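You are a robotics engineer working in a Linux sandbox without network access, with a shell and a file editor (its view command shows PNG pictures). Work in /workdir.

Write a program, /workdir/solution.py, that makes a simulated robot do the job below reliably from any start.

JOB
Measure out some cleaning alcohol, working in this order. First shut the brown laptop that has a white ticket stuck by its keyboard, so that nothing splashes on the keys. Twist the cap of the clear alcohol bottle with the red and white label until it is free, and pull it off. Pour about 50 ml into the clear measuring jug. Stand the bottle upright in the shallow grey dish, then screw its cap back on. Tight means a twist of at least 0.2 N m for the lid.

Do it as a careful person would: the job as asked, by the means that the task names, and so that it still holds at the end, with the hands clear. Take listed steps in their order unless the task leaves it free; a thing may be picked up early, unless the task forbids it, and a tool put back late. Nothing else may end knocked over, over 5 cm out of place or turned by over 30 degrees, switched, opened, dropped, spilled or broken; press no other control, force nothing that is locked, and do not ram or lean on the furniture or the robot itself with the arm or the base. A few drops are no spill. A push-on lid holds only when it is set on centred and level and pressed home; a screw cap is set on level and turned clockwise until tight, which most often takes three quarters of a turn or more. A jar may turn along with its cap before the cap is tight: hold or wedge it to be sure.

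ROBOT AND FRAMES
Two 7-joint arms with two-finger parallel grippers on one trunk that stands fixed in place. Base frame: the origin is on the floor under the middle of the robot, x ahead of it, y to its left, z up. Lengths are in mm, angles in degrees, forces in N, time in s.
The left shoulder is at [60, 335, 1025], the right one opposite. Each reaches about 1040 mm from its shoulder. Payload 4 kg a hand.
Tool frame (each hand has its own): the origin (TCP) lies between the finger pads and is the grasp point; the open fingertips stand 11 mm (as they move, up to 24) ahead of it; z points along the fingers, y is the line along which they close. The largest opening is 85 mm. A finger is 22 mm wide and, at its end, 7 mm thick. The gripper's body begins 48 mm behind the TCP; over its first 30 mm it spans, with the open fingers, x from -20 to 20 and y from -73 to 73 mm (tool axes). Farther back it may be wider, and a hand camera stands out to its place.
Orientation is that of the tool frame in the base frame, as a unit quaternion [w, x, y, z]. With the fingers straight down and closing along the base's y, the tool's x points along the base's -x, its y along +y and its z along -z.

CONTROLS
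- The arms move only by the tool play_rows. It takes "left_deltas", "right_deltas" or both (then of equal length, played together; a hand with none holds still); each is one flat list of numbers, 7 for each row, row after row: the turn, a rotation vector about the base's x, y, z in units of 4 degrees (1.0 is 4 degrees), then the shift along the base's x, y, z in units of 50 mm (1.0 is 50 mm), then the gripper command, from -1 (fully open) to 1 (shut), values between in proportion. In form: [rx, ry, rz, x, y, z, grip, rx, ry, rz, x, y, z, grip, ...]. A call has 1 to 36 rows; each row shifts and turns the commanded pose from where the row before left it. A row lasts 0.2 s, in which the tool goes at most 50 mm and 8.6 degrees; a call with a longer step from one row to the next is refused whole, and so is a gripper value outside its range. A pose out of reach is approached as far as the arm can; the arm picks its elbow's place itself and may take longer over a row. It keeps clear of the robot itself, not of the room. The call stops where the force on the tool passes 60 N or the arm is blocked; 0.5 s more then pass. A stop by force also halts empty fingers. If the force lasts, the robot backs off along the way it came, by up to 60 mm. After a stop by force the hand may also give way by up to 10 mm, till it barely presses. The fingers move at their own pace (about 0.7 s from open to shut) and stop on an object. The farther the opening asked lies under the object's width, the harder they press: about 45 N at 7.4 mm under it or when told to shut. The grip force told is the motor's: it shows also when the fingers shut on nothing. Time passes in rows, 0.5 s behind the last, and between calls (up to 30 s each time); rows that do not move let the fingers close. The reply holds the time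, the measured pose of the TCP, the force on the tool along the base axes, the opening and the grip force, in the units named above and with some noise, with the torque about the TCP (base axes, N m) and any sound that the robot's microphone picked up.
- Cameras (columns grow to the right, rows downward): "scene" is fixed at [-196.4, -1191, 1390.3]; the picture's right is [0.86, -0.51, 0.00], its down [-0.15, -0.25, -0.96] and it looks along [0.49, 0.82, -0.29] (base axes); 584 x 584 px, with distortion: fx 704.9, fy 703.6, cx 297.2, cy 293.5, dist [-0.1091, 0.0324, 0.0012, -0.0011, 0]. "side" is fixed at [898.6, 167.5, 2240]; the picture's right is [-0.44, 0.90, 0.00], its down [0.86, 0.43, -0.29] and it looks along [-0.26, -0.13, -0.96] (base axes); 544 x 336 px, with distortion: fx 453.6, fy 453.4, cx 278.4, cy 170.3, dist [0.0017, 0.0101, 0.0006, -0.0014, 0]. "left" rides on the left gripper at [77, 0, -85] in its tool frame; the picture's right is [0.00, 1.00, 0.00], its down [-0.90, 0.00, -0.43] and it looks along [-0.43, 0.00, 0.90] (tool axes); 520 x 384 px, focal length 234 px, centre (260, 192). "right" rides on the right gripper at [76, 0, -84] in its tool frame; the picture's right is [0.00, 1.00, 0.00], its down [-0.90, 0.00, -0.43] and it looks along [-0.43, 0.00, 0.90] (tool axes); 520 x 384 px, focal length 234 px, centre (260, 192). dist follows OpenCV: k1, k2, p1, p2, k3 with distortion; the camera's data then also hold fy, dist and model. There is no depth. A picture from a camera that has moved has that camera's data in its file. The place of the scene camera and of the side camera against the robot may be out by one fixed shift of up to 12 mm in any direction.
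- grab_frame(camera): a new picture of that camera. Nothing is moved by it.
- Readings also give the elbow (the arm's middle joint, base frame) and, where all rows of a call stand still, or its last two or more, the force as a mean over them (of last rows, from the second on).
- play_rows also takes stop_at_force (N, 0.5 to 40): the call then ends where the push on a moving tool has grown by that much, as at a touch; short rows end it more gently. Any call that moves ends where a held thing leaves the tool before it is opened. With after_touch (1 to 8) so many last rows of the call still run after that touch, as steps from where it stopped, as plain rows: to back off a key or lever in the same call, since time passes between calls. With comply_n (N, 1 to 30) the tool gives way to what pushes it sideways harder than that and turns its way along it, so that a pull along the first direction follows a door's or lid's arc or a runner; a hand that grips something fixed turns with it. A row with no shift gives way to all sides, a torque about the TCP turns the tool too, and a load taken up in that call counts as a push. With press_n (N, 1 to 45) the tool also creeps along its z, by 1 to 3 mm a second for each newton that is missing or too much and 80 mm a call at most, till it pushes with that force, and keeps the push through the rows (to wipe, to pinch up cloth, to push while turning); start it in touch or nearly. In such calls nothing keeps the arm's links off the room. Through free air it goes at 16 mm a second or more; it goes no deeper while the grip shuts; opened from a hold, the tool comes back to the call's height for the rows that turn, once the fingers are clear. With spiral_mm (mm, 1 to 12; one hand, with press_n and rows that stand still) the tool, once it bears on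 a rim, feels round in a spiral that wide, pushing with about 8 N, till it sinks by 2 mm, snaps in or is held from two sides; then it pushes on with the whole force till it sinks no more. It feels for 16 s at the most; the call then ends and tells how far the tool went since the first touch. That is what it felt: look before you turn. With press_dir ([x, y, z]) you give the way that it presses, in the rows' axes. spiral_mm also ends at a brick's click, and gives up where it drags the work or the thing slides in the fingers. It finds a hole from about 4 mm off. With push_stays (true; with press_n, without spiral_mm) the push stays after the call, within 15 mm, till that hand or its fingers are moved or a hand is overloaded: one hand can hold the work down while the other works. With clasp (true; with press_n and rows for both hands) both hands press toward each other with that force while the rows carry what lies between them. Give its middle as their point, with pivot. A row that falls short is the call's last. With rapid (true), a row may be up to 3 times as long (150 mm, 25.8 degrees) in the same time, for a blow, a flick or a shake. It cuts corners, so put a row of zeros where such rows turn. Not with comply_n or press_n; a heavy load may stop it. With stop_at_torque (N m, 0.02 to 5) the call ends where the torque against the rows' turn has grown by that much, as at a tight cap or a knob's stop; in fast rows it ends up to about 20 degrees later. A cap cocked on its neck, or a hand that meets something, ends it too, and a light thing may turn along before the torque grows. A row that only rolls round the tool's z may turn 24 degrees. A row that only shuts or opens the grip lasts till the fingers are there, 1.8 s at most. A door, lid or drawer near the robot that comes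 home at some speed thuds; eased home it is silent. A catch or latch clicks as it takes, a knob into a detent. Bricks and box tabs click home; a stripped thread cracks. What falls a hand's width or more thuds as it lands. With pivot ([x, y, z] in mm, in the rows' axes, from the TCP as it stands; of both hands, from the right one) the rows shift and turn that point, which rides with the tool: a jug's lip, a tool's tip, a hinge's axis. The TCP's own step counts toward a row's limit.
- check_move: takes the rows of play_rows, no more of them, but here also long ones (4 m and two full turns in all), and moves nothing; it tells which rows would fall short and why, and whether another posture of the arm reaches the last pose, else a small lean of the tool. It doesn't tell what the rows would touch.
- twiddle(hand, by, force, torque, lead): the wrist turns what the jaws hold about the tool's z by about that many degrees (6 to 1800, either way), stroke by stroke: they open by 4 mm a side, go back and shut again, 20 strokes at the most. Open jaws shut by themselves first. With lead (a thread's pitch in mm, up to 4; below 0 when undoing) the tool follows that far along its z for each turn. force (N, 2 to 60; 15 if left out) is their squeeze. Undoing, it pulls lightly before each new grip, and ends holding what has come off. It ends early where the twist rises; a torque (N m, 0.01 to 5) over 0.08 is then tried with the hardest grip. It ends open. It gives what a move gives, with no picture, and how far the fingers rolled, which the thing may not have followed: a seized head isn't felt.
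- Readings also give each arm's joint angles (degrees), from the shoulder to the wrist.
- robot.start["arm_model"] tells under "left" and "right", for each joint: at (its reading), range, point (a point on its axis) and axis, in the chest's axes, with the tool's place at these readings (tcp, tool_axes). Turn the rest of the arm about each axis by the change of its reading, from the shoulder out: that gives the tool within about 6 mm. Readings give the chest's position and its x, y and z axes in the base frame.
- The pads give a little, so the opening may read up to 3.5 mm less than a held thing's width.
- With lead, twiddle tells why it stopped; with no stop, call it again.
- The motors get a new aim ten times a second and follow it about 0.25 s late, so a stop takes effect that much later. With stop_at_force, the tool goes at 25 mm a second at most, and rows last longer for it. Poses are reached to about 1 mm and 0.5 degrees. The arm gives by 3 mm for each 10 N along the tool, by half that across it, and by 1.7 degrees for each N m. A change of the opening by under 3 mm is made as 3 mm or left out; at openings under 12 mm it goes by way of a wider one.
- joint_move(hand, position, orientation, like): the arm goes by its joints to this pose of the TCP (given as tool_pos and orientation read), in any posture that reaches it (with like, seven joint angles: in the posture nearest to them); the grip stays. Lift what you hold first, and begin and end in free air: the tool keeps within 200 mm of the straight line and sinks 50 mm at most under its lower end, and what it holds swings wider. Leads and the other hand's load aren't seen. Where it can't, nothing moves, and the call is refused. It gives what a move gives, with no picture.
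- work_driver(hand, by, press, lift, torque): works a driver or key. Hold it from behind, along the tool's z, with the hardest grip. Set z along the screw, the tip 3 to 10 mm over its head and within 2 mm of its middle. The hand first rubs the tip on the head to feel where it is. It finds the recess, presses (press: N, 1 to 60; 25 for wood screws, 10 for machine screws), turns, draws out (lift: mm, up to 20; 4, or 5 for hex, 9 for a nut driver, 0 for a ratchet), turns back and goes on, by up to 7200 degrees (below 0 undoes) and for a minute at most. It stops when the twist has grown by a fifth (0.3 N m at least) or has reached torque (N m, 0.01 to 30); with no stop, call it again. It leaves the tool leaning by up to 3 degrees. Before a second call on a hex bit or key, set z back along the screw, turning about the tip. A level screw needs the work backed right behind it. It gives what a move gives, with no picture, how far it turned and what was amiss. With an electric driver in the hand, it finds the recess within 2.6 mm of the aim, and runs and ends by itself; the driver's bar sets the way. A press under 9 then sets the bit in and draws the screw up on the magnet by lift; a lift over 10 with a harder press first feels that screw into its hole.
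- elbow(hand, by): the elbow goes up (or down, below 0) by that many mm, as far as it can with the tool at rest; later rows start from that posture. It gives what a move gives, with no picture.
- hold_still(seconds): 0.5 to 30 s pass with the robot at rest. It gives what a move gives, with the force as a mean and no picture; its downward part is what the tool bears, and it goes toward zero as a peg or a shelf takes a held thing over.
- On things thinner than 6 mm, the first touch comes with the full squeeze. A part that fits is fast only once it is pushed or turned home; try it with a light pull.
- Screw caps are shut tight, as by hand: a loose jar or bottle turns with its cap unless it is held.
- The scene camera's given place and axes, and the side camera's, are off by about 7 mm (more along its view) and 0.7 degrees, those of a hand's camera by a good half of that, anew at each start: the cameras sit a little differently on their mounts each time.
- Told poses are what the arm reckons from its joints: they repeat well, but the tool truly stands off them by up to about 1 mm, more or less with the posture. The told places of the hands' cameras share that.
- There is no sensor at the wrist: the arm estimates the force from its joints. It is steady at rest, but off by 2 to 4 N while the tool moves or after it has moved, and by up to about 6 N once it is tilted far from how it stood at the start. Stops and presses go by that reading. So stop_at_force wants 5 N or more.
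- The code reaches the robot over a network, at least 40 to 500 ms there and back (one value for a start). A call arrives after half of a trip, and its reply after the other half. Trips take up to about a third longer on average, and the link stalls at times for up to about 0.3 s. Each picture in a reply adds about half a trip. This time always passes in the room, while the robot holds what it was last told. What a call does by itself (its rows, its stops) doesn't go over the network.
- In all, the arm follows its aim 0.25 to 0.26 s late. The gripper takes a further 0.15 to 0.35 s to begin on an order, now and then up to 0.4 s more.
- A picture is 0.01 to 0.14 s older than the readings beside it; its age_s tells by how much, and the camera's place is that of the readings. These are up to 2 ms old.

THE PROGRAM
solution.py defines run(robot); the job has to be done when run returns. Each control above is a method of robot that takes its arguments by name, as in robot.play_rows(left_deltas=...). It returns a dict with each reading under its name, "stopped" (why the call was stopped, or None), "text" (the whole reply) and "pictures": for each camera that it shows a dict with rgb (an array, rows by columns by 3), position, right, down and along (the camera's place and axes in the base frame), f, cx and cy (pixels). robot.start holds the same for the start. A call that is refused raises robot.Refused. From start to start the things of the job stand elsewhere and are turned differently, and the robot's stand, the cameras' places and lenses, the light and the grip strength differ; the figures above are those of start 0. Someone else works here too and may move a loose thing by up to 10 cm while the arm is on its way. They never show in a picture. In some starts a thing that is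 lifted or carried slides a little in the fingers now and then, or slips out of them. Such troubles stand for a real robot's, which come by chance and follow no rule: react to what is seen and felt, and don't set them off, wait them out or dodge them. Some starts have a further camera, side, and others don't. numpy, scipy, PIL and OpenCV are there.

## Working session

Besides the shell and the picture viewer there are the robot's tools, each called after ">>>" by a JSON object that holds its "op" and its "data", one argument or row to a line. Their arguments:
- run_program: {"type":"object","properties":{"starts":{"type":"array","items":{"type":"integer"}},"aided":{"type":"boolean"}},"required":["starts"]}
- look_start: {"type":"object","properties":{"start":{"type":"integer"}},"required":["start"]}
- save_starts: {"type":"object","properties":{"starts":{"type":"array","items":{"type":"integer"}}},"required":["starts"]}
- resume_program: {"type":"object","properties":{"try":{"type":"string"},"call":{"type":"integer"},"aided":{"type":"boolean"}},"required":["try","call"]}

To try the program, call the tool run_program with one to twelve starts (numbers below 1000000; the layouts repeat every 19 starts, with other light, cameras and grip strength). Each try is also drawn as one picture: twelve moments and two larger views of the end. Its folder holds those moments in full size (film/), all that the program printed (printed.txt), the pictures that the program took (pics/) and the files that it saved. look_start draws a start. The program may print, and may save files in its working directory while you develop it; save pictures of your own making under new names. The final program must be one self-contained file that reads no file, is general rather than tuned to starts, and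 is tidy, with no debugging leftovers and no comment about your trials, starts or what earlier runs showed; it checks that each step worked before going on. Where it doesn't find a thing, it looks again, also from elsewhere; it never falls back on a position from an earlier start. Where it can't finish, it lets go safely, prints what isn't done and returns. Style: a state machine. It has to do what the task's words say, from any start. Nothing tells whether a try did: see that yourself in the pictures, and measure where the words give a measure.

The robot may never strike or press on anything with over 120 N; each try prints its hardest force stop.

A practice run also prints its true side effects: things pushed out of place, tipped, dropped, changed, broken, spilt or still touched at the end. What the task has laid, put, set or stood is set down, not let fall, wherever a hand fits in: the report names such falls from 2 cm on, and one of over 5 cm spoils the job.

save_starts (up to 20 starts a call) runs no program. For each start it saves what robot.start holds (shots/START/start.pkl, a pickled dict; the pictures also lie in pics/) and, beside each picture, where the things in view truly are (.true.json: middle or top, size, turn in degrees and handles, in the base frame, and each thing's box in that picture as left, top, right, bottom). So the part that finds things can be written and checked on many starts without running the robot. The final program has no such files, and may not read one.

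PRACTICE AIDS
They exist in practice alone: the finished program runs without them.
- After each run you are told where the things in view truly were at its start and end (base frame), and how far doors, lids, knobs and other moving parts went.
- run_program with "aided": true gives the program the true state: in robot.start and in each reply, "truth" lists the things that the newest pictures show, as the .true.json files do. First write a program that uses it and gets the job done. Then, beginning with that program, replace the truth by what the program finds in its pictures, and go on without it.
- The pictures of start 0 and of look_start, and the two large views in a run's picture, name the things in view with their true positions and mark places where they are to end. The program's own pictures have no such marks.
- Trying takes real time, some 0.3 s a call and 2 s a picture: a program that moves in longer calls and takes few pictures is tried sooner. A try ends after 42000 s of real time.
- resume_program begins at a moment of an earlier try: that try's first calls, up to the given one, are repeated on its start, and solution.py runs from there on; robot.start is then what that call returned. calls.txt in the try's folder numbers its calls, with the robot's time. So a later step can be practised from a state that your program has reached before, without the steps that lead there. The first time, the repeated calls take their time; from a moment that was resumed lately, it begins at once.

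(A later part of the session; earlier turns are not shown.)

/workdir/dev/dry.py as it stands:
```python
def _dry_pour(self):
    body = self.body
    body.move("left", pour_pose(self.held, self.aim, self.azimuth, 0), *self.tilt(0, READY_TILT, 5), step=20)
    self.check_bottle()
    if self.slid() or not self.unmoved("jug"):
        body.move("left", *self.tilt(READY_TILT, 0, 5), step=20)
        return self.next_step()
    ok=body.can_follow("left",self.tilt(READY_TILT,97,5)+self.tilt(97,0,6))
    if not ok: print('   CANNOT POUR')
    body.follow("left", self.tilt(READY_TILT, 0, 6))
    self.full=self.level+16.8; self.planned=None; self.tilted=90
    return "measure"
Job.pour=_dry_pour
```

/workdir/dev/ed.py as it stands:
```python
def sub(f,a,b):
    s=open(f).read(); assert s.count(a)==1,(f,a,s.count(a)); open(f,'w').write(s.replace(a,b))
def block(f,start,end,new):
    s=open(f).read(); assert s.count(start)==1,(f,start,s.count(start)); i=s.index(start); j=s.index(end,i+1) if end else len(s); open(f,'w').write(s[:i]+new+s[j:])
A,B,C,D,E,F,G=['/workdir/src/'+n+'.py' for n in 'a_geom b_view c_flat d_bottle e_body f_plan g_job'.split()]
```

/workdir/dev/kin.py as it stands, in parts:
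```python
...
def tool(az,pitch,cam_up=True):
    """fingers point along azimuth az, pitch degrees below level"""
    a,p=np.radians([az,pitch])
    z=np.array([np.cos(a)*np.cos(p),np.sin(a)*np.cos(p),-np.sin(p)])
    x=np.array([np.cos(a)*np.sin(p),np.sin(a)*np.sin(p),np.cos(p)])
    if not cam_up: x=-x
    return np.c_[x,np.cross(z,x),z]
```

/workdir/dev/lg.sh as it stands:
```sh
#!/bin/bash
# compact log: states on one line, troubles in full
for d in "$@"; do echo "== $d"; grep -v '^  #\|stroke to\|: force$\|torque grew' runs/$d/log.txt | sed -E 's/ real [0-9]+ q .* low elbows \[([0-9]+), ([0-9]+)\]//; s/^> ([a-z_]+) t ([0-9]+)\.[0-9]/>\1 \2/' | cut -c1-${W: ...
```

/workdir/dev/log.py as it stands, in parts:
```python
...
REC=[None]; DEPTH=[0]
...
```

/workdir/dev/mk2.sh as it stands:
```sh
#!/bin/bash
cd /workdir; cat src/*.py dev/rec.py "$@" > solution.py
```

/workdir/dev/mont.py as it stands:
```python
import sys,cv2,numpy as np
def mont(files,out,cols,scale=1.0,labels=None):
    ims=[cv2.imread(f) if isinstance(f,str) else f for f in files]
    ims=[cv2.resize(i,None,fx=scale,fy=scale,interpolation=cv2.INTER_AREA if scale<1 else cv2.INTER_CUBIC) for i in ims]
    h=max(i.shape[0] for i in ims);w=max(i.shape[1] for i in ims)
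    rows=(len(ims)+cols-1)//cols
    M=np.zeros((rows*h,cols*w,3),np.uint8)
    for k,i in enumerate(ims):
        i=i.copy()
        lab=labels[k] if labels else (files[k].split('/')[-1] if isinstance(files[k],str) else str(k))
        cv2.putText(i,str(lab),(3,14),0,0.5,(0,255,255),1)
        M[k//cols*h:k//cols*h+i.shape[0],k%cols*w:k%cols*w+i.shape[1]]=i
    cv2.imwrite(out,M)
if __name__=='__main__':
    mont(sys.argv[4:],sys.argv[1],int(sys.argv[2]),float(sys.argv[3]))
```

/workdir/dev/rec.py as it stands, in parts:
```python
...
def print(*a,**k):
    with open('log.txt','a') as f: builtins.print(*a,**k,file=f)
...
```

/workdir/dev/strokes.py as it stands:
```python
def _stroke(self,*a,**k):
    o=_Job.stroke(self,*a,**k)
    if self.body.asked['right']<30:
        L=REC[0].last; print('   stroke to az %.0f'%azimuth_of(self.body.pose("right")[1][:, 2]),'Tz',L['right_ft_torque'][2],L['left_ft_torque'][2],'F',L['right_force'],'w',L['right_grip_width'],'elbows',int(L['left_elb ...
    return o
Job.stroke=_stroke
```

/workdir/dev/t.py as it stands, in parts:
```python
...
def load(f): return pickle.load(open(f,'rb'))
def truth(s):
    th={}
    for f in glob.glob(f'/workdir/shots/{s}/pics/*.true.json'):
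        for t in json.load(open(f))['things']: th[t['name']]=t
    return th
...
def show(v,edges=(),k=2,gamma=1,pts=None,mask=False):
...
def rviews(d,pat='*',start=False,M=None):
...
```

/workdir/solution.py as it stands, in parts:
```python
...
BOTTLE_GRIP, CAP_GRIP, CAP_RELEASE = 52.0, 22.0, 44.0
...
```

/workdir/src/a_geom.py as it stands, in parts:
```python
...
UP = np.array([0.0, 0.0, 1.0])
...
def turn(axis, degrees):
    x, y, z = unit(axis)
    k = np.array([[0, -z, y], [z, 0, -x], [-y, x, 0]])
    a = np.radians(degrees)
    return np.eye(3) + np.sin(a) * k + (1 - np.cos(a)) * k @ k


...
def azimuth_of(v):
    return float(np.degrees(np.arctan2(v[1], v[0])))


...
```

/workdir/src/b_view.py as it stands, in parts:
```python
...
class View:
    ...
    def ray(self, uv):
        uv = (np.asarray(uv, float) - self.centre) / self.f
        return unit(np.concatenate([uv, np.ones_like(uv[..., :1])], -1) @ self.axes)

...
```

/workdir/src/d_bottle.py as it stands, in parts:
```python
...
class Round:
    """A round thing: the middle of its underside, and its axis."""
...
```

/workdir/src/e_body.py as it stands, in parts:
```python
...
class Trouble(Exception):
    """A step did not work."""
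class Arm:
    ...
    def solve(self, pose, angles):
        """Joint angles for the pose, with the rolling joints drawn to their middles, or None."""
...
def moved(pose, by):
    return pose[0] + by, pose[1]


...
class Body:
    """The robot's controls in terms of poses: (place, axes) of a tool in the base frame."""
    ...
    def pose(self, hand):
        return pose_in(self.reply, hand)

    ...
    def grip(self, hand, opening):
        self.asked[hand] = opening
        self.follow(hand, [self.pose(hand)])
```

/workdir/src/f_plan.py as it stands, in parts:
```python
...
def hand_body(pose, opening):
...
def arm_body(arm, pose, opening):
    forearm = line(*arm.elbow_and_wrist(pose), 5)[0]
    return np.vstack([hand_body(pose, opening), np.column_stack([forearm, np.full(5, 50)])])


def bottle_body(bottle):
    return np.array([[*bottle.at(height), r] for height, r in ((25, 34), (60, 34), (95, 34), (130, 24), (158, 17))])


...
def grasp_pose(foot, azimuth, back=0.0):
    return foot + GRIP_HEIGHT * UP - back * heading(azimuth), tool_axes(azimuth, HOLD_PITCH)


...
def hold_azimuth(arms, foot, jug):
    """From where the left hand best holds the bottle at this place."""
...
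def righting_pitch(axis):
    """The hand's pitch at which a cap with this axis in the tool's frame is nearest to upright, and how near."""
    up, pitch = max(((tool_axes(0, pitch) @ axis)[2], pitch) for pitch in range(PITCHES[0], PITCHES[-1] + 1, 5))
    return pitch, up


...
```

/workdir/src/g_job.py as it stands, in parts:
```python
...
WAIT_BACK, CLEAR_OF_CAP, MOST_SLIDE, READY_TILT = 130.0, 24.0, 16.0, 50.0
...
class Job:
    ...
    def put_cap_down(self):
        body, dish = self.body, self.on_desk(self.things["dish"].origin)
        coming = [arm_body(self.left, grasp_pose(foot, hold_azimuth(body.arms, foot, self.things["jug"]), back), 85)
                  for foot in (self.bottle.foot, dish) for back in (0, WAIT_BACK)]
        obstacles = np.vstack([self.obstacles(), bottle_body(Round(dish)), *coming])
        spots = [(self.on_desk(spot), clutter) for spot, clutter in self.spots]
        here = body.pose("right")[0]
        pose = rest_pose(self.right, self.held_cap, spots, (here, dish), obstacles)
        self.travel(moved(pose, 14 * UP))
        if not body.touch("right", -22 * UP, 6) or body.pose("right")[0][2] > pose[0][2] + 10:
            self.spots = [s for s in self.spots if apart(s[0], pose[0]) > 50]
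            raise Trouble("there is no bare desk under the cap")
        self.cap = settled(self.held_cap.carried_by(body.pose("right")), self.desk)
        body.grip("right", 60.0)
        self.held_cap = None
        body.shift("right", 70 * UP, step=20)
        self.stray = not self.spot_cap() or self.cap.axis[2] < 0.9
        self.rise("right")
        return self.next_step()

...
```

View /workdir/view/a.png

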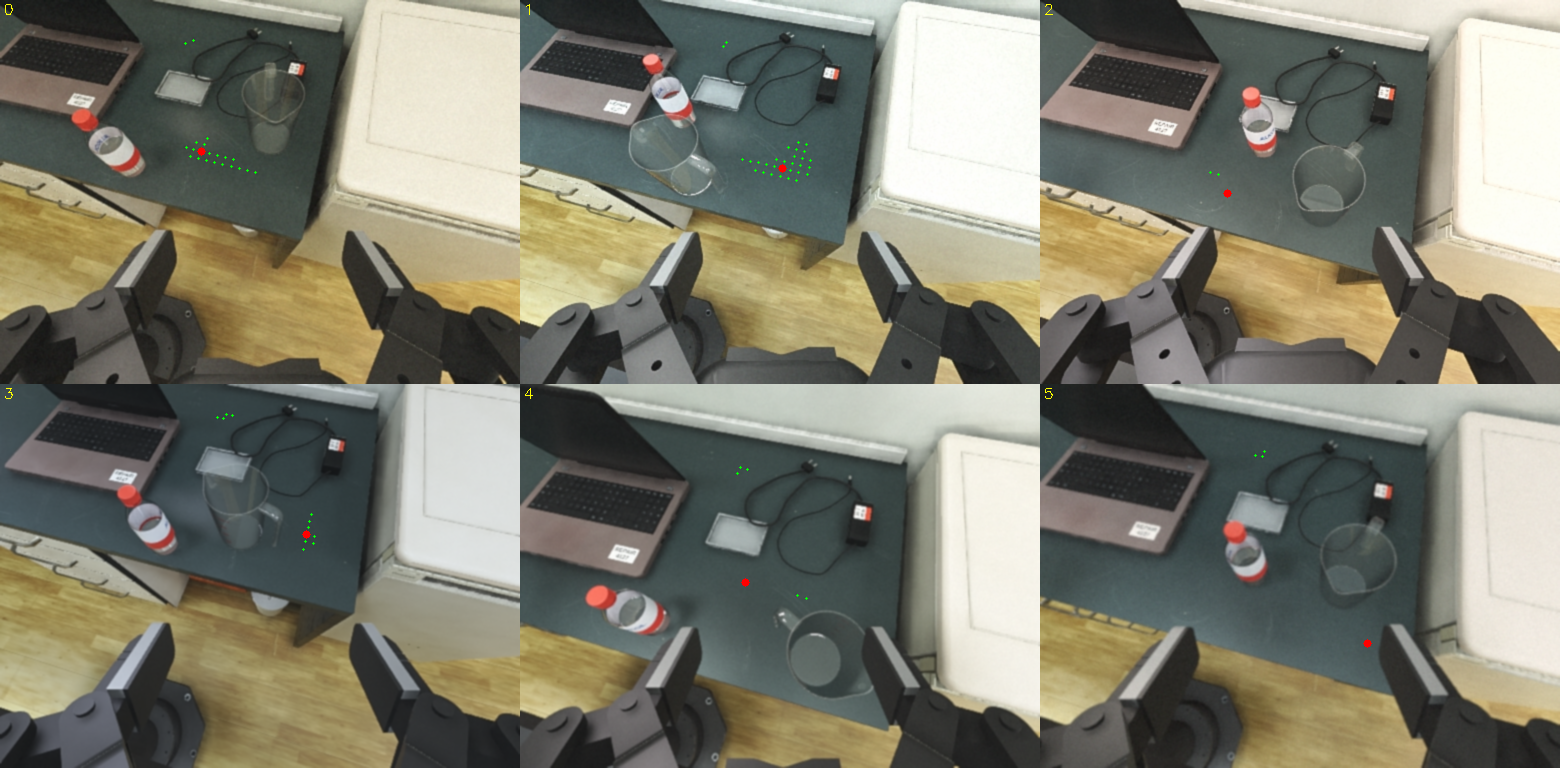

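```bash
cd /workdir; python3 - <<'E'
exec(open('/workdir/dev/ed.py').read())
sub(G,'''        coming = [arm_body(self.left, grasp_pose(foot, hold_azimuth(body.arms, foot, self.things["jug"]), back), 85)
                  for foot in (self.bottle.foot, dish) for back in (0, WAIT_BACK)]
        obstacles = np.vstack([self.obstacles(), bottle_body(Round(dish)), *coming])
''','''        obstacles = self.obstacles()
        if righting_pitch(self.held_cap.axis)[1] > 0.7:
            obstacles = np.vstack([obstacles, bottle_body(Round(dish))] + [
                arm_body(self.left, grasp_pose(foot, hold_azimuth(body.arms, foot, self.things["jug"]), back), 85)
                for foot in (self.bottle.foot, dish) for back in (0, WAIT_BACK)])
''')
E
cat > dev/drop.py <<'E'
_move=Body.move; DROPPED=[]
def _drop_move(self,hand,*st,**k):
    if REC[0].tag=='put_cap_down' and not DROPPED and len(st)>5:
        rng=np.random.default_rng(int(abs(self.robot.start['left_tool_pos'][0]*10)))
        DROPPED.append(1); n=len(st)-int(rng.integers(2,4))
        _move(self,hand,*st[:n],**k); p,a=self.pose(hand); t=rng.uniform(35,60)
        _move(self,hand,(p,turn(a[:,1],-t)@a)); print('   TEST DROP from',p,'tilt',t,'pitch',np.degrees(np.arcsin(-self.pose(hand)[1][2,2])))
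        self.grip(hand,45.0); self.grip(hand,CAP_GRIP)
        raise Trouble('test drop')
    _move(self,hand,*st,**k)
Body.move=_drop_move
E
dev/mk2.sh dev/log.py dev/dry.py dev/strokes.py dev/drop.py; python3 -c "import solution"
```

```text
(no output)
```

>>> {"op": "run_program", "data": {
  "starts": [176,180,182,186],
  "aided": true
}}

```text
start 176: the program ran to its end; ended at 526 s after 280 calls; force stops 0; side effects: none; picture: runs/023_start176/film.png
truly, at the start (base frame, mm): ticketed laptop lid middle [859.0, 244.0, 914.0], turned to 70.0 degrees (shut 0.0, open 112.0); alcohol bottle middle [683.0, -60.0, 844.0], turned 5.0 degrees; measuring jug middle [679.0, -321.0, 832.0], turned -126.0 degrees; parts dish middle [800.0, -120.0, 766.0], turned 90.0 degrees; lid middle [683.0, -60.0, 923.0], turned 4.0 degrees
truly, at the end (base frame, mm): ticketed laptop lid middle [768.0, 242.0, 786.0], turned to -0.0 degrees (shut 0.0, open 112.0); alcohol bottle middle [797.0, -121.0, 848.0], turned 3.0 degrees; measuring jug middle [679.0, -321.0, 832.0], turned -126.0 degrees; parts dish middle [800.0, -120.0, 766.0], turned 90.0 degrees; lid middle [797.0, -121.0, 928.0], turned 120.0 degrees; mains lead middle [952.0, -220.0, 772.0]; charger lead middle [849.0, -300.0, 763.0]; ticketed laptop middle [770.0, 242.0, 770.0], turned -89.0 degrees; loose mains plug middle [1064.0, -241.0, 767.0], turned -33.0 degrees; laptop charger middle [900.0, -400.0, 775.0], turned 0.0 degrees; charger tip middle [1039.0, -360.0, 765.0], turned 11.0 degrees
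truly, parts that move: ticketed laptop lid turns from 0 (shut) to 112 (open) degrees: 70 at the start, -0 to 70 on the way, -0 at the end; right desk top drawer slides from 0 (shut) to 430 (open) mm: 0 at the start, 0 to 0 on the way, 0 at the end; right desk second drawer slides from 0 (shut) to 430 (open) mm: 0 at the start, 0 to 0 on the way, 0 at the end

start 180: the program ran to its end; ended at 824 s after 398 calls; force stops 0; side effects: alcohol bottle/cap on the floor; picture: runs/023_start180/film.png
truly, at the start (base frame, mm): ticketed laptop lid middle [809.0, 144.0, 914.0], turned to 70.0 degrees (shut 0.0, open 112.0); alcohol bottle middle [650.0, -240.0, 844.0], turned -27.0 degrees; measuring jug middle [554.0, -415.0, 832.0], turned -24.0 degrees; parts dish middle [750.0, -220.0, 766.0], turned 90.0 degrees; computer mouse middle [638.0, 599.0, 777.0], turned -80.0 degrees
truly, at the end (base frame, mm): ticketed laptop lid middle [718.0, 142.0, 786.0], turned to -0.0 degrees (shut 0.0, open 112.0); alcohol bottle middle [651.0, -240.0, 844.0], turned -26.0 degrees; measuring jug middle [554.0, -415.0, 832.0], turned -24.0 degrees; parts dish middle [750.0, -220.0, 766.0], turned 90.0 degrees
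truly, parts that move: ticketed laptop lid turns from 0 (shut) to 112 (open) degrees: 70 at the start, -0 to 70 on the way, -0 at the end; ticketed laptop power button slides from 0 (shut) to 2 (open) mm: -0 at the start, -0 to -0 on the way, -0 at the end; ticketed laptop test button slides from 0 (shut) to 2 (open) mm: -0 at the start, -0 to -0 on the way, -0 at the end; right desk top drawer slides from 0 (shut) to 430 (open) mm: 0 at the start, 0 to 0 on the way, 0 at the end; right desk second drawer slides from 0 (shut) to 430 (open) mm: 0 at the start, 0 to 0 on the way, 0 at the end

start 182: the program ran to its end; ended at 770 s after 347 calls; force stops 0; side effects: none; picture: runs/023_start182/film.png
truly, at the start (base frame, mm): ticketed laptop lid middle [809.0, 344.0, 914.0], turned to 70.0 degrees (shut 0.0, open 112.0); alcohol bottle middle [558.0, 60.0, 844.0], turned 36.0 degrees; measuring jug middle [516.0, -218.0, 832.0], turned 83.0 degrees; parts dish middle [750.0, -20.0, 766.0], turned 90.0 degrees; lid middle [558.0, 60.0, 923.0], turned 36.0 degrees
truly, at the end (base frame, mm): ticketed laptop lid middle [718.0, 342.0, 786.0], turned to -0.0 degrees (shut 0.0, open 112.0); alcohol bottle middle [751.0, -22.0, 848.0], turned 34.0 degrees; measuring jug middle [513.0, -225.0, 832.0], turned 84.0 degrees; parts dish middle [750.0, -20.0, 766.0], turned 90.0 degrees; lid middle [751.0, -22.0, 927.0], turned 84.0 degrees; mains lead middle [902.0, -120.0, 772.0]; charger lead middle [799.0, -200.0, 763.0]; ticketed laptop middle [720.0, 342.0, 770.0], turned -89.0 degrees; loose mains plug middle [1014.0, -141.0, 767.0], turned -33.0 degrees; laptop charger middle [850.0, -300.0, 775.0], turned 0.0 degrees; charger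 tip middle [989.0, -260.0, 765.0], turned 11.0 degrees
truly, parts that move: ticketed laptop lid turns from 0 (shut) to 112 (open) degrees: 70 at the start, -0 to 70 on the way, -0 at the end; ticketed laptop power button slides from 0 (shut) to 2 (open) mm: -0 at the start, -0 to -0 on the way, -0 at the end; ticketed laptop test button slides from 0 (shut) to 2 (open) mm: -0 at the start, -0 to -0 on the way, -0 at the end; right desk top drawer slides from 0 (shut) to 430 (open) mm: 0 at the start, 0 to 0 on the way, 0 at the end; right desk second drawer slides from 0 (shut) to 430 (open) mm: 0 at the start, 0 to 0 on the way, 0 at the end

start 186: the program ran to its end; ended at 465 s after 260 calls; force stops 0; side effects: none; picture: runs/023_start186/film.png
truly, at the start (base frame, mm): ticketed laptop lid middle [759.0, 144.0, 914.0], turned to 70.0 degrees (shut 0.0, open 112.0); alcohol bottle middle [547.0, -258.0, 844.0], turned -148.0 degrees; measuring jug middle [579.0, -457.0, 832.0], turned -16.0 degrees; parts dish middle [700.0, -220.0, 766.0], turned 90.0 degrees; lid middle [547.0, -258.0, 923.0], turned -149.0 degrees; ticketed laptop middle [670.0, 142.0, 770.0], turned -89.0 degrees
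truly, at the end (base frame, mm): ticketed laptop lid middle [668.0, 142.0, 786.0], turned to -0.0 degrees (shut 0.0, open 112.0); alcohol bottle middle [700.0, -223.0, 848.0], turned -146.0 degrees; measuring jug middle [579.0, -457.0, 832.0], turned -16.0 degrees; parts dish middle [700.0, -220.0, 766.0], turned 90.0 degrees; lid middle [700.0, -223.0, 927.0], turned -137.0 degrees; mains lead middle [852.0, -320.0, 772.0]; charger lead middle [749.0, -400.0, 763.0]; ticketed laptop middle [670.0, 142.0, 770.0], turned -89.0 degrees; loose mains plug middle [964.0, -341.0, 767.0], turned -33.0 degrees; laptop charger middle [800.0, -500.0, 775.0], turned 0.0 degrees; charger tip middle [939.0, -460.0, 765.0], turned 11.0 degrees
truly, parts that move: ticketed laptop lid turns from 0 (shut) to 112 (open) degrees: 70 at the start, -0 to 70 on the way, -0 at the end; ticketed laptop power button slides from 0 (shut) to 2 (open) mm: -0 at the start, -0 to -0 on the way, -0 at the end; ticketed laptop test button slides from 0 (shut) to 2 (open) mm: -0 at the start, -0 to -0 on the way, -0 at the end; right desk top drawer slides from 0 (shut) to 430 (open) mm: 0 at the start, 0 to 0 on the way, 0 at the end; right desk second drawer slides from 0 (shut) to 430 (open) mm: 0 at the start, 0 to 0 on the way, 0 at the end
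```

```bash
cd /workdir; N=60 W=230 dev/lg.sh 023_start176 023_start180 023_start182 023_start186
```

```text
== 023_start176
>survey 0 >shut_lid 31 >go_to_bottle 63 >take_bottle 77 >uncap 91 >put_cap_down 157 
   TEST DROP from [ 592.5 -180.2  843.9] tilt 50.1248387695206 pitch 79.9992906738382
put_cap_down: test drop
>recover 173 >search_cap 187 >fetch_cap 206 >put_cap_down 231 >fetch_cap 254 >put_cap_down 276 
      2 REFUSED joint_move it found no way there; nothing moved
>go_to_bottle 296 >take_bottle 326 >go_to_jug 340 >pour 355 >measure 363 
POUR full 75.2 from 58.4 tilt 90 to 58.32156431772143 held [-86.2  -0.3  21.3] [0.968, 0.002, -0.252]
>go_to_dish 366 >stand_bottle 381 >fetch_cap 397 >set_cap 416 >tighten 452 >let_go 518 
Done: about 51 ml were poured.
>end 525 real 1788 

== 023_start180
>survey 0 >shut_lid 33 >go_to_bottle 66 >take_bottle 80 >uncap 97 >put_cap_down 156 
   TEST DROP from [ 504.6 -201.1  826. ] tilt 41.42183371206418 pitch 88.51057978829053
   [play_rows] heard: thud, thud
put_cap_down: test drop
>recover 177 >search_cap 193 >fetch_cap 214 >search_cap 226 >fetch_cap 268 >search_cap 279 >fetch_cap 321 >search_cap 332 >fetch_cap 374 >search_cap 386 >fetch_cap 428 >search_cap 439 >fetch_cap 481 >search_cap 492 >fetch_cap 534 >search_cap 546 >fetch_cap 587 >search_cap 599 >fetch_cap 640 >search_cap 652 >fetch_cap 694 >search_cap 705 >fetch_cap 747 >search_cap 758 >fetch_cap 800 >give_up 812 
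Not done: pouring 50 ml, standing the bottle in the dish, screwing the cap back on
>end 823 real 2161 

== 023_start182
>survey 0 >shut_lid 38 >go_to_bottle 72 >take_bottle 88 >uncap 106 >put_cap_down 179 
   TEST DROP from [ 669.5 -307.4  846.5] tilt 55.705636639438666 pitch 74.16265980833315
put_cap_down: test drop
>recover 198 >search_cap 213 >fetch_cap 235 
fetch_cap: the cap is not in the hand
>recover 255 >search_cap 265 >fetch_cap 270 
fetch_cap: the cap is not in the hand
>recover 291 >search_cap 301 >fetch_cap 307 >put_cap_down 337 
put_cap_down: the right hand did not get to its place: out of reach
>recover 345 
      2 REFUSED joint_move it found no way there; nothing moved
>put_cap_down 365 
put_cap_down: the right hand did not get to its place: out of reach
>recover 370 
      2 REFUSED joint_move it found no way there; nothing moved
>put_cap_down 379 
put_cap_down: the right hand did not get to its place: out of reach
>recover 385 
REFUSED joint_move it found no way there; nothing moved
>put_cap_down 406 
put_cap_down: the right hand did not get to its place: out of reach
>recover 413 >put_cap_down 423 >fetch_cap 448 >put_cap_down 478 >go_to_bottle 504 >take_bottle 528 >go_to_jug 546 >pour 561 >measure 571 
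POUR full 91.6 from 74.8 tilt 90 to 74.59186714004399 held [-79.3  -0.4  17.2] [0.981, 0.004, -0.192]
>go_to_dish 573 >stand_bottle 590 >fetch_cap 609 >set_cap 636 >tighten 685 >let_go 762 
Done: about 51 ml were poured.
>end 770 real 2515 

== 023_start186
>survey 0 >shut_lid 37 >go_to_bottle 68 >take_bottle 80 >uncap 95 >put_cap_down 164 
   TEST DROP from [ 453.2 -524.1  846. ] tilt 45.99732423699025 pitch 83.78006734732858
put_cap_down: test drop
>recover 184 >search_cap 195 >fetch_cap 216 >put_cap_down 236 >go_to_bottle 256 >take_bottle 269 >go_to_jug 283 >pour 296 >measure 303 
POUR full 81.2 from 64.4 tilt 90 to 64.66621377213059 held [-79.1  -0.4  16. ] [0.981, -0.003, -0.194]
>go_to_dish 305 >stand_bottle 320 >fetch_cap 337 >set_cap 355 >tighten 392 >let_go 457 
Done: about 50 ml were poured.
>end 464 real 1604 
```

```bash
cd /workdir; grep -n -A22 'TEST DROP' runs/023_start180/log.txt | cut -c1-200; echo; grep -A42 'TEST DROP' runs/023_start182/log.txt | cut -c1-220; echo;  grep -A16 'TEST DROP' runs/023_start176/log.txt | cut -c1-200; echo;  grep -A10 'TEST DROP' runs/023_start186/log.txt | cut -c1-200; ls runs/023_start180 | sed -n 14,30p
```

```text
35:   TEST DROP from [ 504.6 -201.1  826. ] tilt 41.42183371206418 pitch 88.51057978829053
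36-   [play_rows] heard: thud, thud
37-put_cap_down: test drop
38-> recover t 177.2 real 620 q [28, 70, -4, 77, 52, -52, -23] [-11, 46, -44, 98, 37, 54, -57] low elbows [1169, 1298]
39-> search_cap t 193.5 real 682 q [28, 70, -4, 77, 52, -52, -23] [-44, -20, 6, 125, -48, 60, 85] low elbows [1169, 1323]
40-  #16 fit_held  R[ 650.8 -239.4  760.7] lean 0.1 err [0.9 0.7 0.7] intool [-79.2   0.3  16.6]
41-  #16 cap_height  None 
42-  #17 find_cap  R[ 890.1 -537.9  775.8] lean 90.0 err [ 393.2 -330.   -34.2] tilt 39 intool [ 41.3 508.8 405.5]
43-> fetch_cap t 214.2 real 737 q [22, -32, -10, 130, 35, 39, -52] [-37, -16, 4, 130, -43, 64, 98] low elbows [1167, 1421]
44-  #18 find_cap  None 
45-> search_cap t 226.9 real 771 q [22, -32, -10, 130, 35, 39, -52] [-16, 60, -3, 54, -6, 26, 12] low elbows [1379, 1232]
46-  #19 find_cap  None 
47-  #20 find_cap  None 
48-  #21 find_cap  R[ 877.9 -523.5  775.7] lean 90.0 err [ 378.9 -315.6  -34.3] tilt 39 intool [109.2  -2.8 465.9]
49-> fetch_cap t 268.6 real 873 q [22, -32, -10, 130, 35, 39, -52] [-47, 7, -2, 110, -45, 43, 77] low elbows [1379, 1275]
50-  #22 find_cap  None 
51-> search_cap t 279.8 real 900 q [22, -32, -10, 130, 35, 38, -52] [-23, 60, -10, 56, -19, 29, 41] low elbows [1380, 1233]
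52-  #23 find_cap  None 
53-  #24 find_cap  None 
54-  #25 find_cap  R[ 879.6 -523.9  775.6] lean 90.0 err [ 380.5 -316.   -34.4] tilt 39 intool [122.2  16.7 472.9]
55-> fetch_cap t 321.1 real 994 q [22, -32, -10, 130, 35, 38, -52] [-45, 6, 0, 112, -45, 44, 78] low elbows [1380, 1278]
56-  #26 find_cap  None 
57-> search_cap t 332.8 real 1021 q [22, -32, -10, 130, 35, 38, -52] [-23, 61, -10, 54, -19, 31, 42] low elbows [1380, 1230]

   TEST DROP from [ 669.5 -307.4  846.5] tilt 55.705636639438666 pitch 74.16265980833315
put_cap_down: test drop
> recover t 198.8 real 696 q [-8, 63, -8, 113, 76, -70, -2] [18, 56, 19, 58, -1, 73, 72] low elbows [1214, 1260]
> search_cap t 213.1 real 749 q [-8, 63, -8, 113, 76, -70, -2] [-45, -20, 5, 125, -48, 60, 84] low elbows [1214, 1260]
  #17 fit_held  R[558.4  60.2 759.8] lean 0.2 err [ 0.6 -0.1 -0.2] intool [-78.6  -0.1  16.9]
  #17 cap_height  None 
  #18 find_cap  R[ 675.7 -279.   776. ] lean 180.0 err [ 2.7  0.  -0. ] tilt 180 intool [-15.  -37.9 360.5]
> fetch_cap t 235.7 real 809 q [22, -32, -10, 130, 34, 39, -51] [-37, 1, -5, 118, -47, 46, 83] low elbows [1214, 1420]
  #19 find_cap  R[ 674.1 -279.1  775.9] lean 180.0 err [ 1.1 -0.1 -0.1] tilt 180 intool [-62.4  -1.6  49.5]
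   [play_rows] stopped in row 5 (right hand): force
fetch_cap: the cap is not in the hand
> recover t 255.6 real 858 q [22, -32, -10, 130, 34, 39, -51] [-26, 49, -10, 65, -49, 81, 114] low elbows [1380, 1201]
> search_cap t 265.8 real 883 q [22, -32, -10, 130, 34, 39, -51] [-45, -20, 5, 125, -48, 61, 85] low elbows [1380, 1300]
  #20 find_cap  R[ 676.4 -279.   776. ] lean 180.0 err [ 3.4 -0.   0. ] tilt 180 intool [-32.1   0.8 344.6]
> fetch_cap t 270.9 real 898 q [22, -32, -10, 130, 34, 39, -51] [-28, 2, -2, 116, -46, 45, 82] low elbows [1380, 1445]
  #21 find_cap  R[ 674.  -279.4  775.9] lean 180.0 err [ 1.  -0.4 -0.1] tilt 180 intool [-62.   -2.   48.8]
   [play_rows] stopped in row 4 (right hand): force
fetch_cap: the cap is not in the hand
> recover t 291.5 real 945 q [22, -32, -10, 130, 34, 39, -51] [-26, 50, -10, 65, -50, 81, 114] low elbows [1380, 1201]
> search_cap t 301.9 real 968 q [22, -32, -10, 130, 34, 38, -51] [-45, -20, 5, 125, -48, 61, 85] low elbows [1380, 1297]
  #22 find_cap  R[ 676.8 -279.4  776. ] lean 180.0 err [ 3.8 -0.4  0. ] tilt 180 intool [-29.5  -0.7 344.4]
> fetch_cap t 307.3 real 982 q [22, -32, -10, 130, 34, 38, -51] [-27, 2, -1, 116, -46, 45, 81] low elbows [1380, 1445]
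  #23 find_cap  R[ 674.4 -279.7  776. ] lean 180.0 err [ 1.4 -0.7  0. ] tilt 180 intool [-63.1  -1.9  47.7]
> put_cap_down t 337.5 real 1054 q [22, -32, -10, 130, 34, 38, -51] [-16, 28, -1, 112, 82, -42, -48] low elbows [1380, 1249]
put_cap_down: the right hand did not get to its place: out of reach
> recover t 345.8 real 1084 q [22, -32, -10, 130, 34, 38, -51] [47, 45, 78, 55, 128, -118, -175] low elbows [1380, 1317]
REFUSED joint_move it found no way there; nothing moved
REFUSED joint_move it found no way there; nothing moved
> put_cap_down t 365.2 real 1153 q [22, -32, -10, 130, 34, 38, -51] [-62, -20, -6, 125, 128, -67, -90] low elbows [1380, 1317]
put_cap_down: the right hand did not get to its place: out of reach
> recover t 370.6 real 1172 q [22, -32, -10, 130, 34, 38, -51] [-130, -41, -103, 63, 137, -117, -176] low elbows [1380, 1339]
REFUSED joint_move it found no way there; nothing moved
REFUSED joint_move it found no way there; nothing moved
> put_cap_down t 379.6 real 1198 q [22, -32, -10, 130, 34, 38, -51] [-63, -19, -6, 125, 127, -67, -89] low elbows [1380, 1339]
put_cap_down: the right hand did not get to its place: out of reach
> recover t 385.0 real 1216 q [22, -32, -10, 130, 34, 38, -51] [-130, -41, -103, 62, 137, -117, -175] low elbows [1380, 1338]
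REFUSED joint_move it found no way there; nothing moved
> put_cap_down t 406.1 real 1287 q [22, -32, -10, 130, 34, 38, -51] [-44, -20, 6, 125, -48, 61, 85] low elbows [1380, 1338]
put_cap_down: the right hand did not get to its place: out of reach
> recover t 413.2 real 1313 q [22, -32, -10, 130, 34, 38, -51] [9, 45, -33, 41, 1, 117, -50] low elbows [1380, 1326]
> put_cap_down t 423.9 real 1351 q [22, -32, -10, 130, 34, 38, -51] [-44, -20, 6, 126, -49, 60, 85] low elbows [1380, 1326]
   [play_rows] stopped in row 9 (right hand): force
  #24 find_cap  R[499.3 -57.4 774.5] lean 90.0 err [-0.5  0.4 -0.5] tilt 90 intool [32.6 -3.7 75.4]

   TEST DROP from [ 592.5 -180.2  843.9] tilt 50.1248387695206 pitch 79.9992906738382
put_cap_down: test drop
> recover t 173.9 real 630 q [9, 68, -4, 86, 69, -62, -24] [9, 52, -14, 66, 10, 74, -11] low elbows [1186, 1285]
> search_cap t 187.1 real 681 q [9, 68, -4, 86, 69, -62, -24] [-44, -20, 6, 125, -48, 61, 85] low elbows [1186, 1285]
  #17 fit_held  R[684.  -61.5 759.5] lean 0.7 err [ 0.5 -0.6 -0.5] intool [-78.   -0.5  19.4]
  #17 cap_height  None 
  #18 find_cap  R[ 614.8 -175.4  775.8] lean 180.0 err [-0.2 -0.4 -0.2] tilt 180 intool [ -6.6  17.5 365.1]
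> fetch_cap t 206.2 real 731 q [21, -32, -10, 130, 34, 38, -51] [-33, -7, -7, 124, -47, 53, 90] low elbows [1186, 1421]
  #19 find_cap  R[ 614.4 -175.6  775.6] lean 180.0 err [-0.6 -0.6 -0.4] tilt 180 intool [-62.4  -0.6  49.5]
> put_cap_down t 231.9 real 803 q [21, -32, -10, 130, 34, 38, -51] [4, 19, 2, 127, 50, -34, -30] low elbows [1380, 1248]
   [play_rows] stopped in row 8 (right hand): force
  #20 find_cap  R[ 539.4 -171.9  774. ] lean 90.0 err [-0.1 -2.5 -1. ] tilt 90 intool [32.4 -2.1 76. ]
> fetch_cap t 254.9 real 880 q [21, -32, -10, 130, 34, 38, -51] [52, 56, 63, 52, 161, -105, -110] low elbows [1380, 1164]
  #21 find_cap  R[ 539.5 -171.1  774.7] lean 90.0 err [-0.  -1.7 -0.3] tilt 90 intool [-61.5  -0.1  58.8]
> put_cap_down t 276.0 real 936 q [21, -32, -10, 130, 34, 38, -51] [-16, 28, 1, 110, 110, -67, -46] low elbows [1380, 1253]
REFUSED joint_move it found no way there; nothing moved
REFUSED joint_move it found no way there; nothing moved

   TEST DROP from [ 453.2 -524.1  846. ] tilt 45.99732423699025 pitch 83.78006734732858
put_cap_down: test drop
> recover t 184.4 real 654 q [35, 66, -4, 95, 37, -59, -9] [-1, 38, 36, 100, -21, 54, 54] low elbows [1200, 1282]
> search_cap t 195.6 real 695 q [35, 66, -4, 95, 37, -59, -9] [-45, -20, 6, 126, -49, 61, 85] low elbows [1200, 1354]
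  #17 fit_held  R[ 547.6 -258.1  759.8] lean 0.3 err [ 0.8  0.4 -0.2] intool [-78.7  -0.3  17.3]
  #17 cap_height  None 
  #18 find_cap  R[ 433.5 -529.3  760. ] lean 0.0 err [ 2.5 -2.3 -0. ] tilt 0 intool [-45.8   3.9 353.3]
> fetch_cap t 216.3 real 750 q [24, -32, -10, 130, 37, 40, -54] [-80, -18, 11, 132, -40, 68, 101] low elbows [1200, 1419]
  #19 find_cap  R[ 431.8 -528.9  760.2] lean 0.0 err [ 0.8 -1.9  0.2] tilt 0 intool [-57.9  -1.9  79.3]
> put_cap_down t 236.4 real 804 q [24, -32, -10, 130, 37, 40, -54] [-56, 34, -8, 82, -27, 90, 131] low elbows [1382, 1280]
   [play_rows] stopped in row 8 (right hand): force
014_uncap_left.pkl
015_uncap_right.pkl
016_search_cap_left.pkl
017_search_cap_right.pkl
018_fetch_cap_right.pkl
019_search_cap_right.pkl
020_search_cap_right.pkl
021_search_cap_right.pkl
022_fetch_cap_right.pkl
023_search_cap_right.pkl
024_search_cap_right.pkl
025_search_cap_right.pkl
026_fetch_cap_right.pkl
027_search_cap_right.pkl
028_search_cap_right.pkl
029_search_cap_right.pkl
030_fetch_cap_right.pkl
```

```bash
cd /workdir; cat > /tmp/t3.py <<'E'
exec(open('/workdir/dev/t.py').read())
d='/workdir/runs/023_start180'
V=rviews(d,'17_*')+rviews(d,'18_*')+rviews(d,'21_*')
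d='/workdir/runs/023_start182'
V+=rviews(d,'19_*')+rviews(d,'23_*')+rviews(d,'24_*')
mont([show(v,k=1) for v in V],'/workdir/view/a.png',3,labels=[v.name for v in V])
E
python3 /tmp/t3.py; sed -n 1,400p runs/023_start182/calls.txt | awk '$0 ~ /./' | sed -n 95,125p | cut -c1-150
```

```text
95 232.2 s check_move
96 234.4 s play_rows
97 235.7 s hold_still
98 236.0 s grab_frame
99 238.0 s play_rows
100 241.5 s joint_move
101 241.8 s check_move
102 245.2 s play_rows
103 246.5 s hold_still
104 246.8 s grab_frame
105 249.4 s play_rows
106 251.2 s play_rows
107 252.8 s play_rows
108 255.6 s play_rows
109 257.4 s hold_still
110 258.8 s play_rows
111 260.8 s play_rows
112 264.8 s joint_move
113 265.8 s play_rows
114 267.7 s joint_move
115 268.0 s check_move
116 269.5 s play_rows
117 270.9 s hold_still
118 271.2 s grab_frame
119 273.7 s play_rows
120 277.1 s joint_move
121 277.5 s check_move
122 281.0 s play_rows
123 282.3 s hold_still
124 282.6 s grab_frame
125 285.2 s play_rows
```

View /workdir/view/a.png

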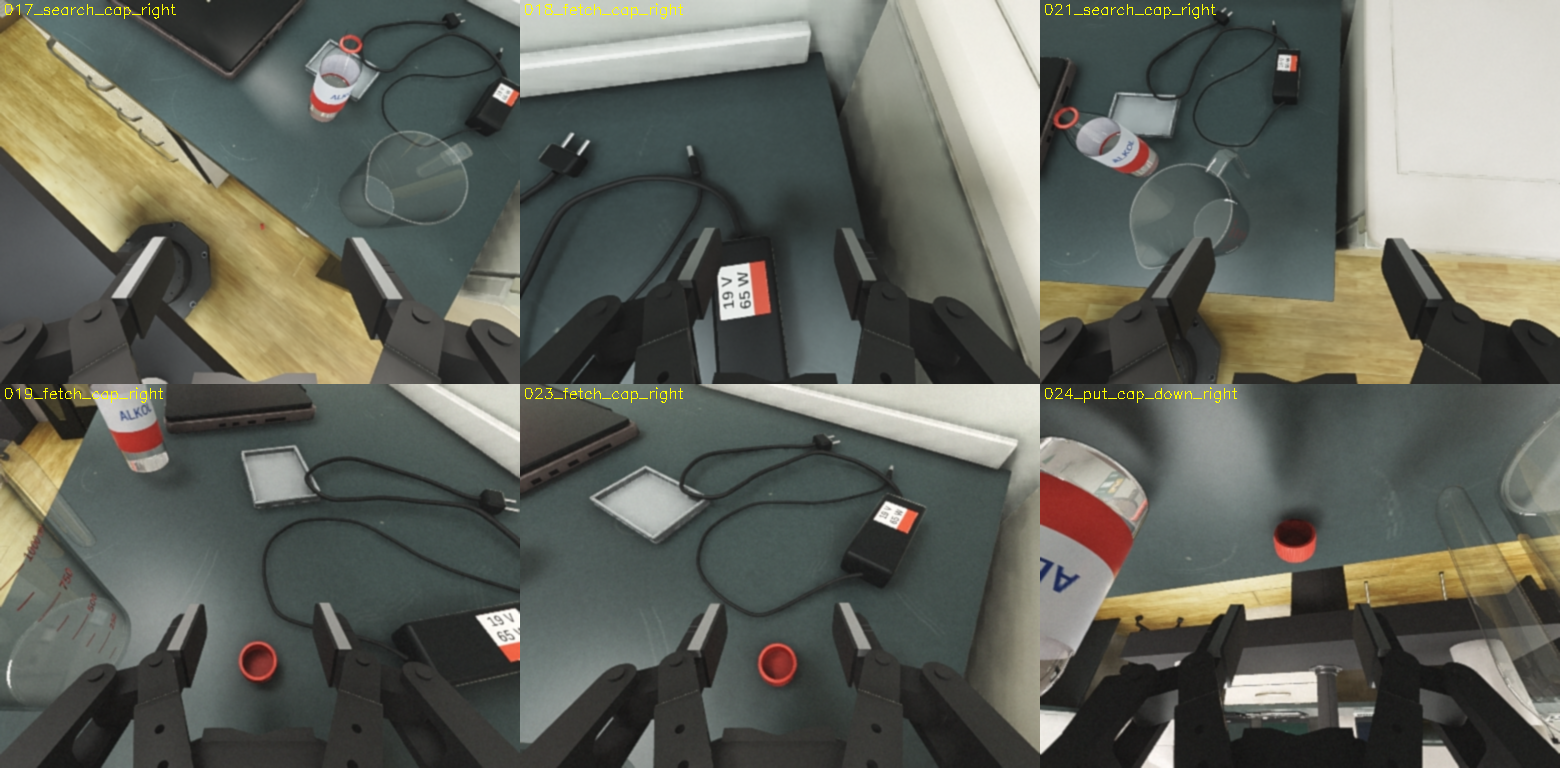

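```bash
cd /workdir; cat > /tmp/t4.py <<'E'
exec(open('/workdir/dev/t.py').read())
d='/workdir/runs/023_start182'
st=load(d+'/start.pkl'); print(st['arm_model']['right']['range'])
last=None
for v in rviews(d):
    j=v.truth.get('measuring jug',{}).get('centre')
    if j!=last: print(v.name,j); last=j
for v in rviews(d,'19_*')+rviews(d,'23_*')+rviews(d,'24_*'): print(v.name,v.tool[0],azimuth_of(v.tool[1][:,2]),np.degrees(np.arcsin(-v.tool[1][2,2])))
T={}
for s in os.listdir('/workdir/shots'):
    th=truth(s)
    if 'parts dish' in th:
        for n,t in th.items(): T.setdefault(n,(np.array(t.get('centre',t.get('top',[0,0,0])))-th['parts dish']['centre'],t.get('size')))
for n,t in T.items(): print(n,t)
V=rviews(d,'*survey*')
mont([show(v,k=2) for v in V[1:3]],'/workdir/view/a.png',2)
E
python3 /tmp/t4.py
```

```text
[[-175.0, 175.0], [-126.0, 126.0], [-175.0, 175.0], [2.0, 145.0], [-175.0, 175.0], [-117.0, 117.0], [-175.0, 175.0]]
001_survey_left [516.0, -218.0, 832.0]
024_put_cap_down_right [514.0, -224.0, 832.0]
026_put_cap_down_right [513.0, -225.0, 832.0]
019_fetch_cap_right [ 673.4 -290.8  854.7] 79.39893691743177 30.016996655087677
023_fetch_cap_right [ 667.8 -286.5  854.6] 34.675718299310326 30.333876422028542
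024_put_cap_down_right [507.9 -63.3 856.1] 166.8240947236953 59.87928580340489
ticketed laptop lid (array([ 59., 364., 148.]), None)
alcohol bottle (array([-284.,  150.,   78.]), [64.0, 64.0, 168.0])
measuring jug (array([-171., -248.,   66.]), [173.0, 120.0, 145.0])
parts dish (array([0., 0., 0.]), [130.0, 90.0, 12.0])
lid (array([-284.,  150.,  157.]), [30.0, 30.0, 16.0])
computer mouse (array([-112.,  819.,   11.]), [62.0, 110.0, 35.0])
ticketed laptop (array([-30., 362.,   4.]), [385.0, 285.0, 20.0])
```

View /workdir/view/a.png

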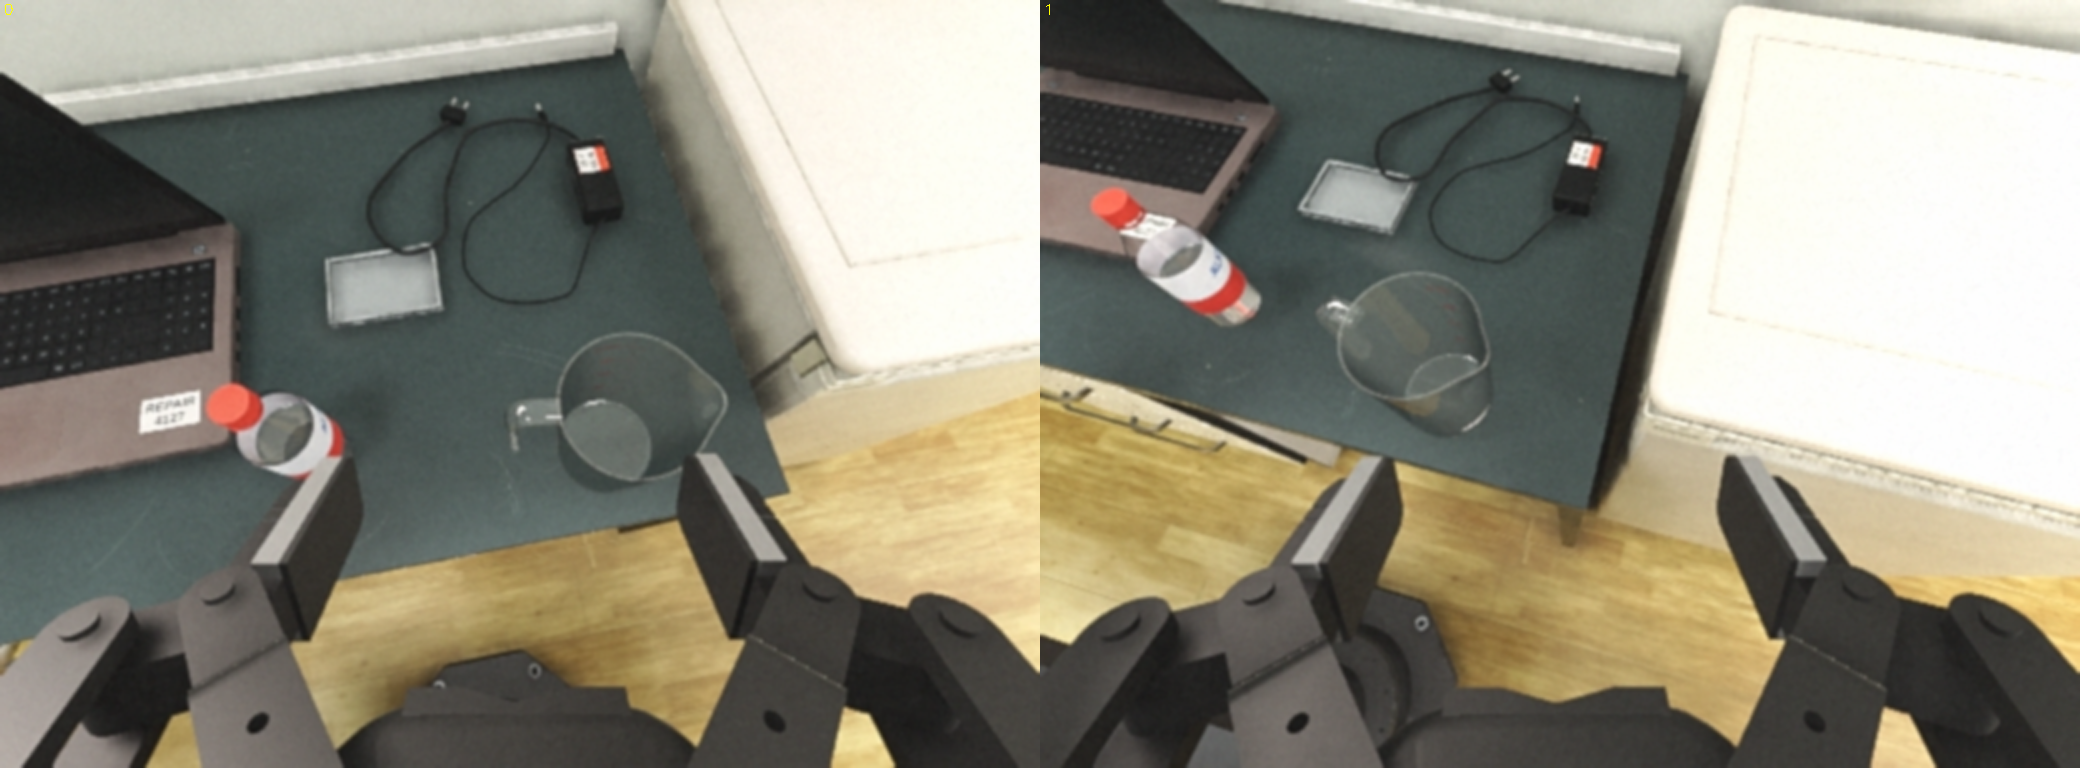

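```bash
cd /workdir; cat > /tmp/t4.py <<'E'
exec(open('/workdir/dev/t.py').read())
d='/workdir/runs/023_start182'
V=rviews(d,'*survey*')[1:3]
def tri(uvs):
    A=np.zeros((3,3));b=np.zeros(3)
    for v,uv in zip(V,uvs):
        r=v.ray(np.array(uv)/2-0.5);P=np.eye(3)-np.outer(r,r);A+=P;b+=P@v.eye
    return np.linalg.solve(A,b)
dish=np.array([750,-20,760])
print('fridge corner',tri([(840,375),(1655-1040,402)])-dish)
print('inner line corner',tri([(850,265),(1711-1040,312)])-dish)
print('desk corner',tri([(789,492),(1592-1040,508)])-dish)
print('desk back corner',tri([(622,50),(1686-1040,75)])-dish)
print('duct',tri([(617,25),(1679-1040,45)])-dish)
print('charger',tri([(605,142),(1605-1040,140)])-dish)
v=rviews(d,'19_*')[0]
hb=hand_body(moved(v.tool,-50*UP),44); print((hb-[*dish,0])[-4:])
E
python3 /tmp/t4.py
```

```text
fridge corner [-222.79 -427.29   87.93]
inner line corner [-130.65 -457.94  116.07]
desk corner [-313.14 -397.61  -10.08]
desk back corner [ 345.41 -382.53    9.45]
duct [ 332.83 -362.55   55.59]
charger [ 139.93 -300.92   41.78]
[[-100.49 -398.46  119.74   48.  ]
 [-108.46 -441.02  144.75   48.  ]
 [-117.22 -487.83  172.27   48.  ]
 [-125.98 -534.64  199.78   48.  ]]
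```

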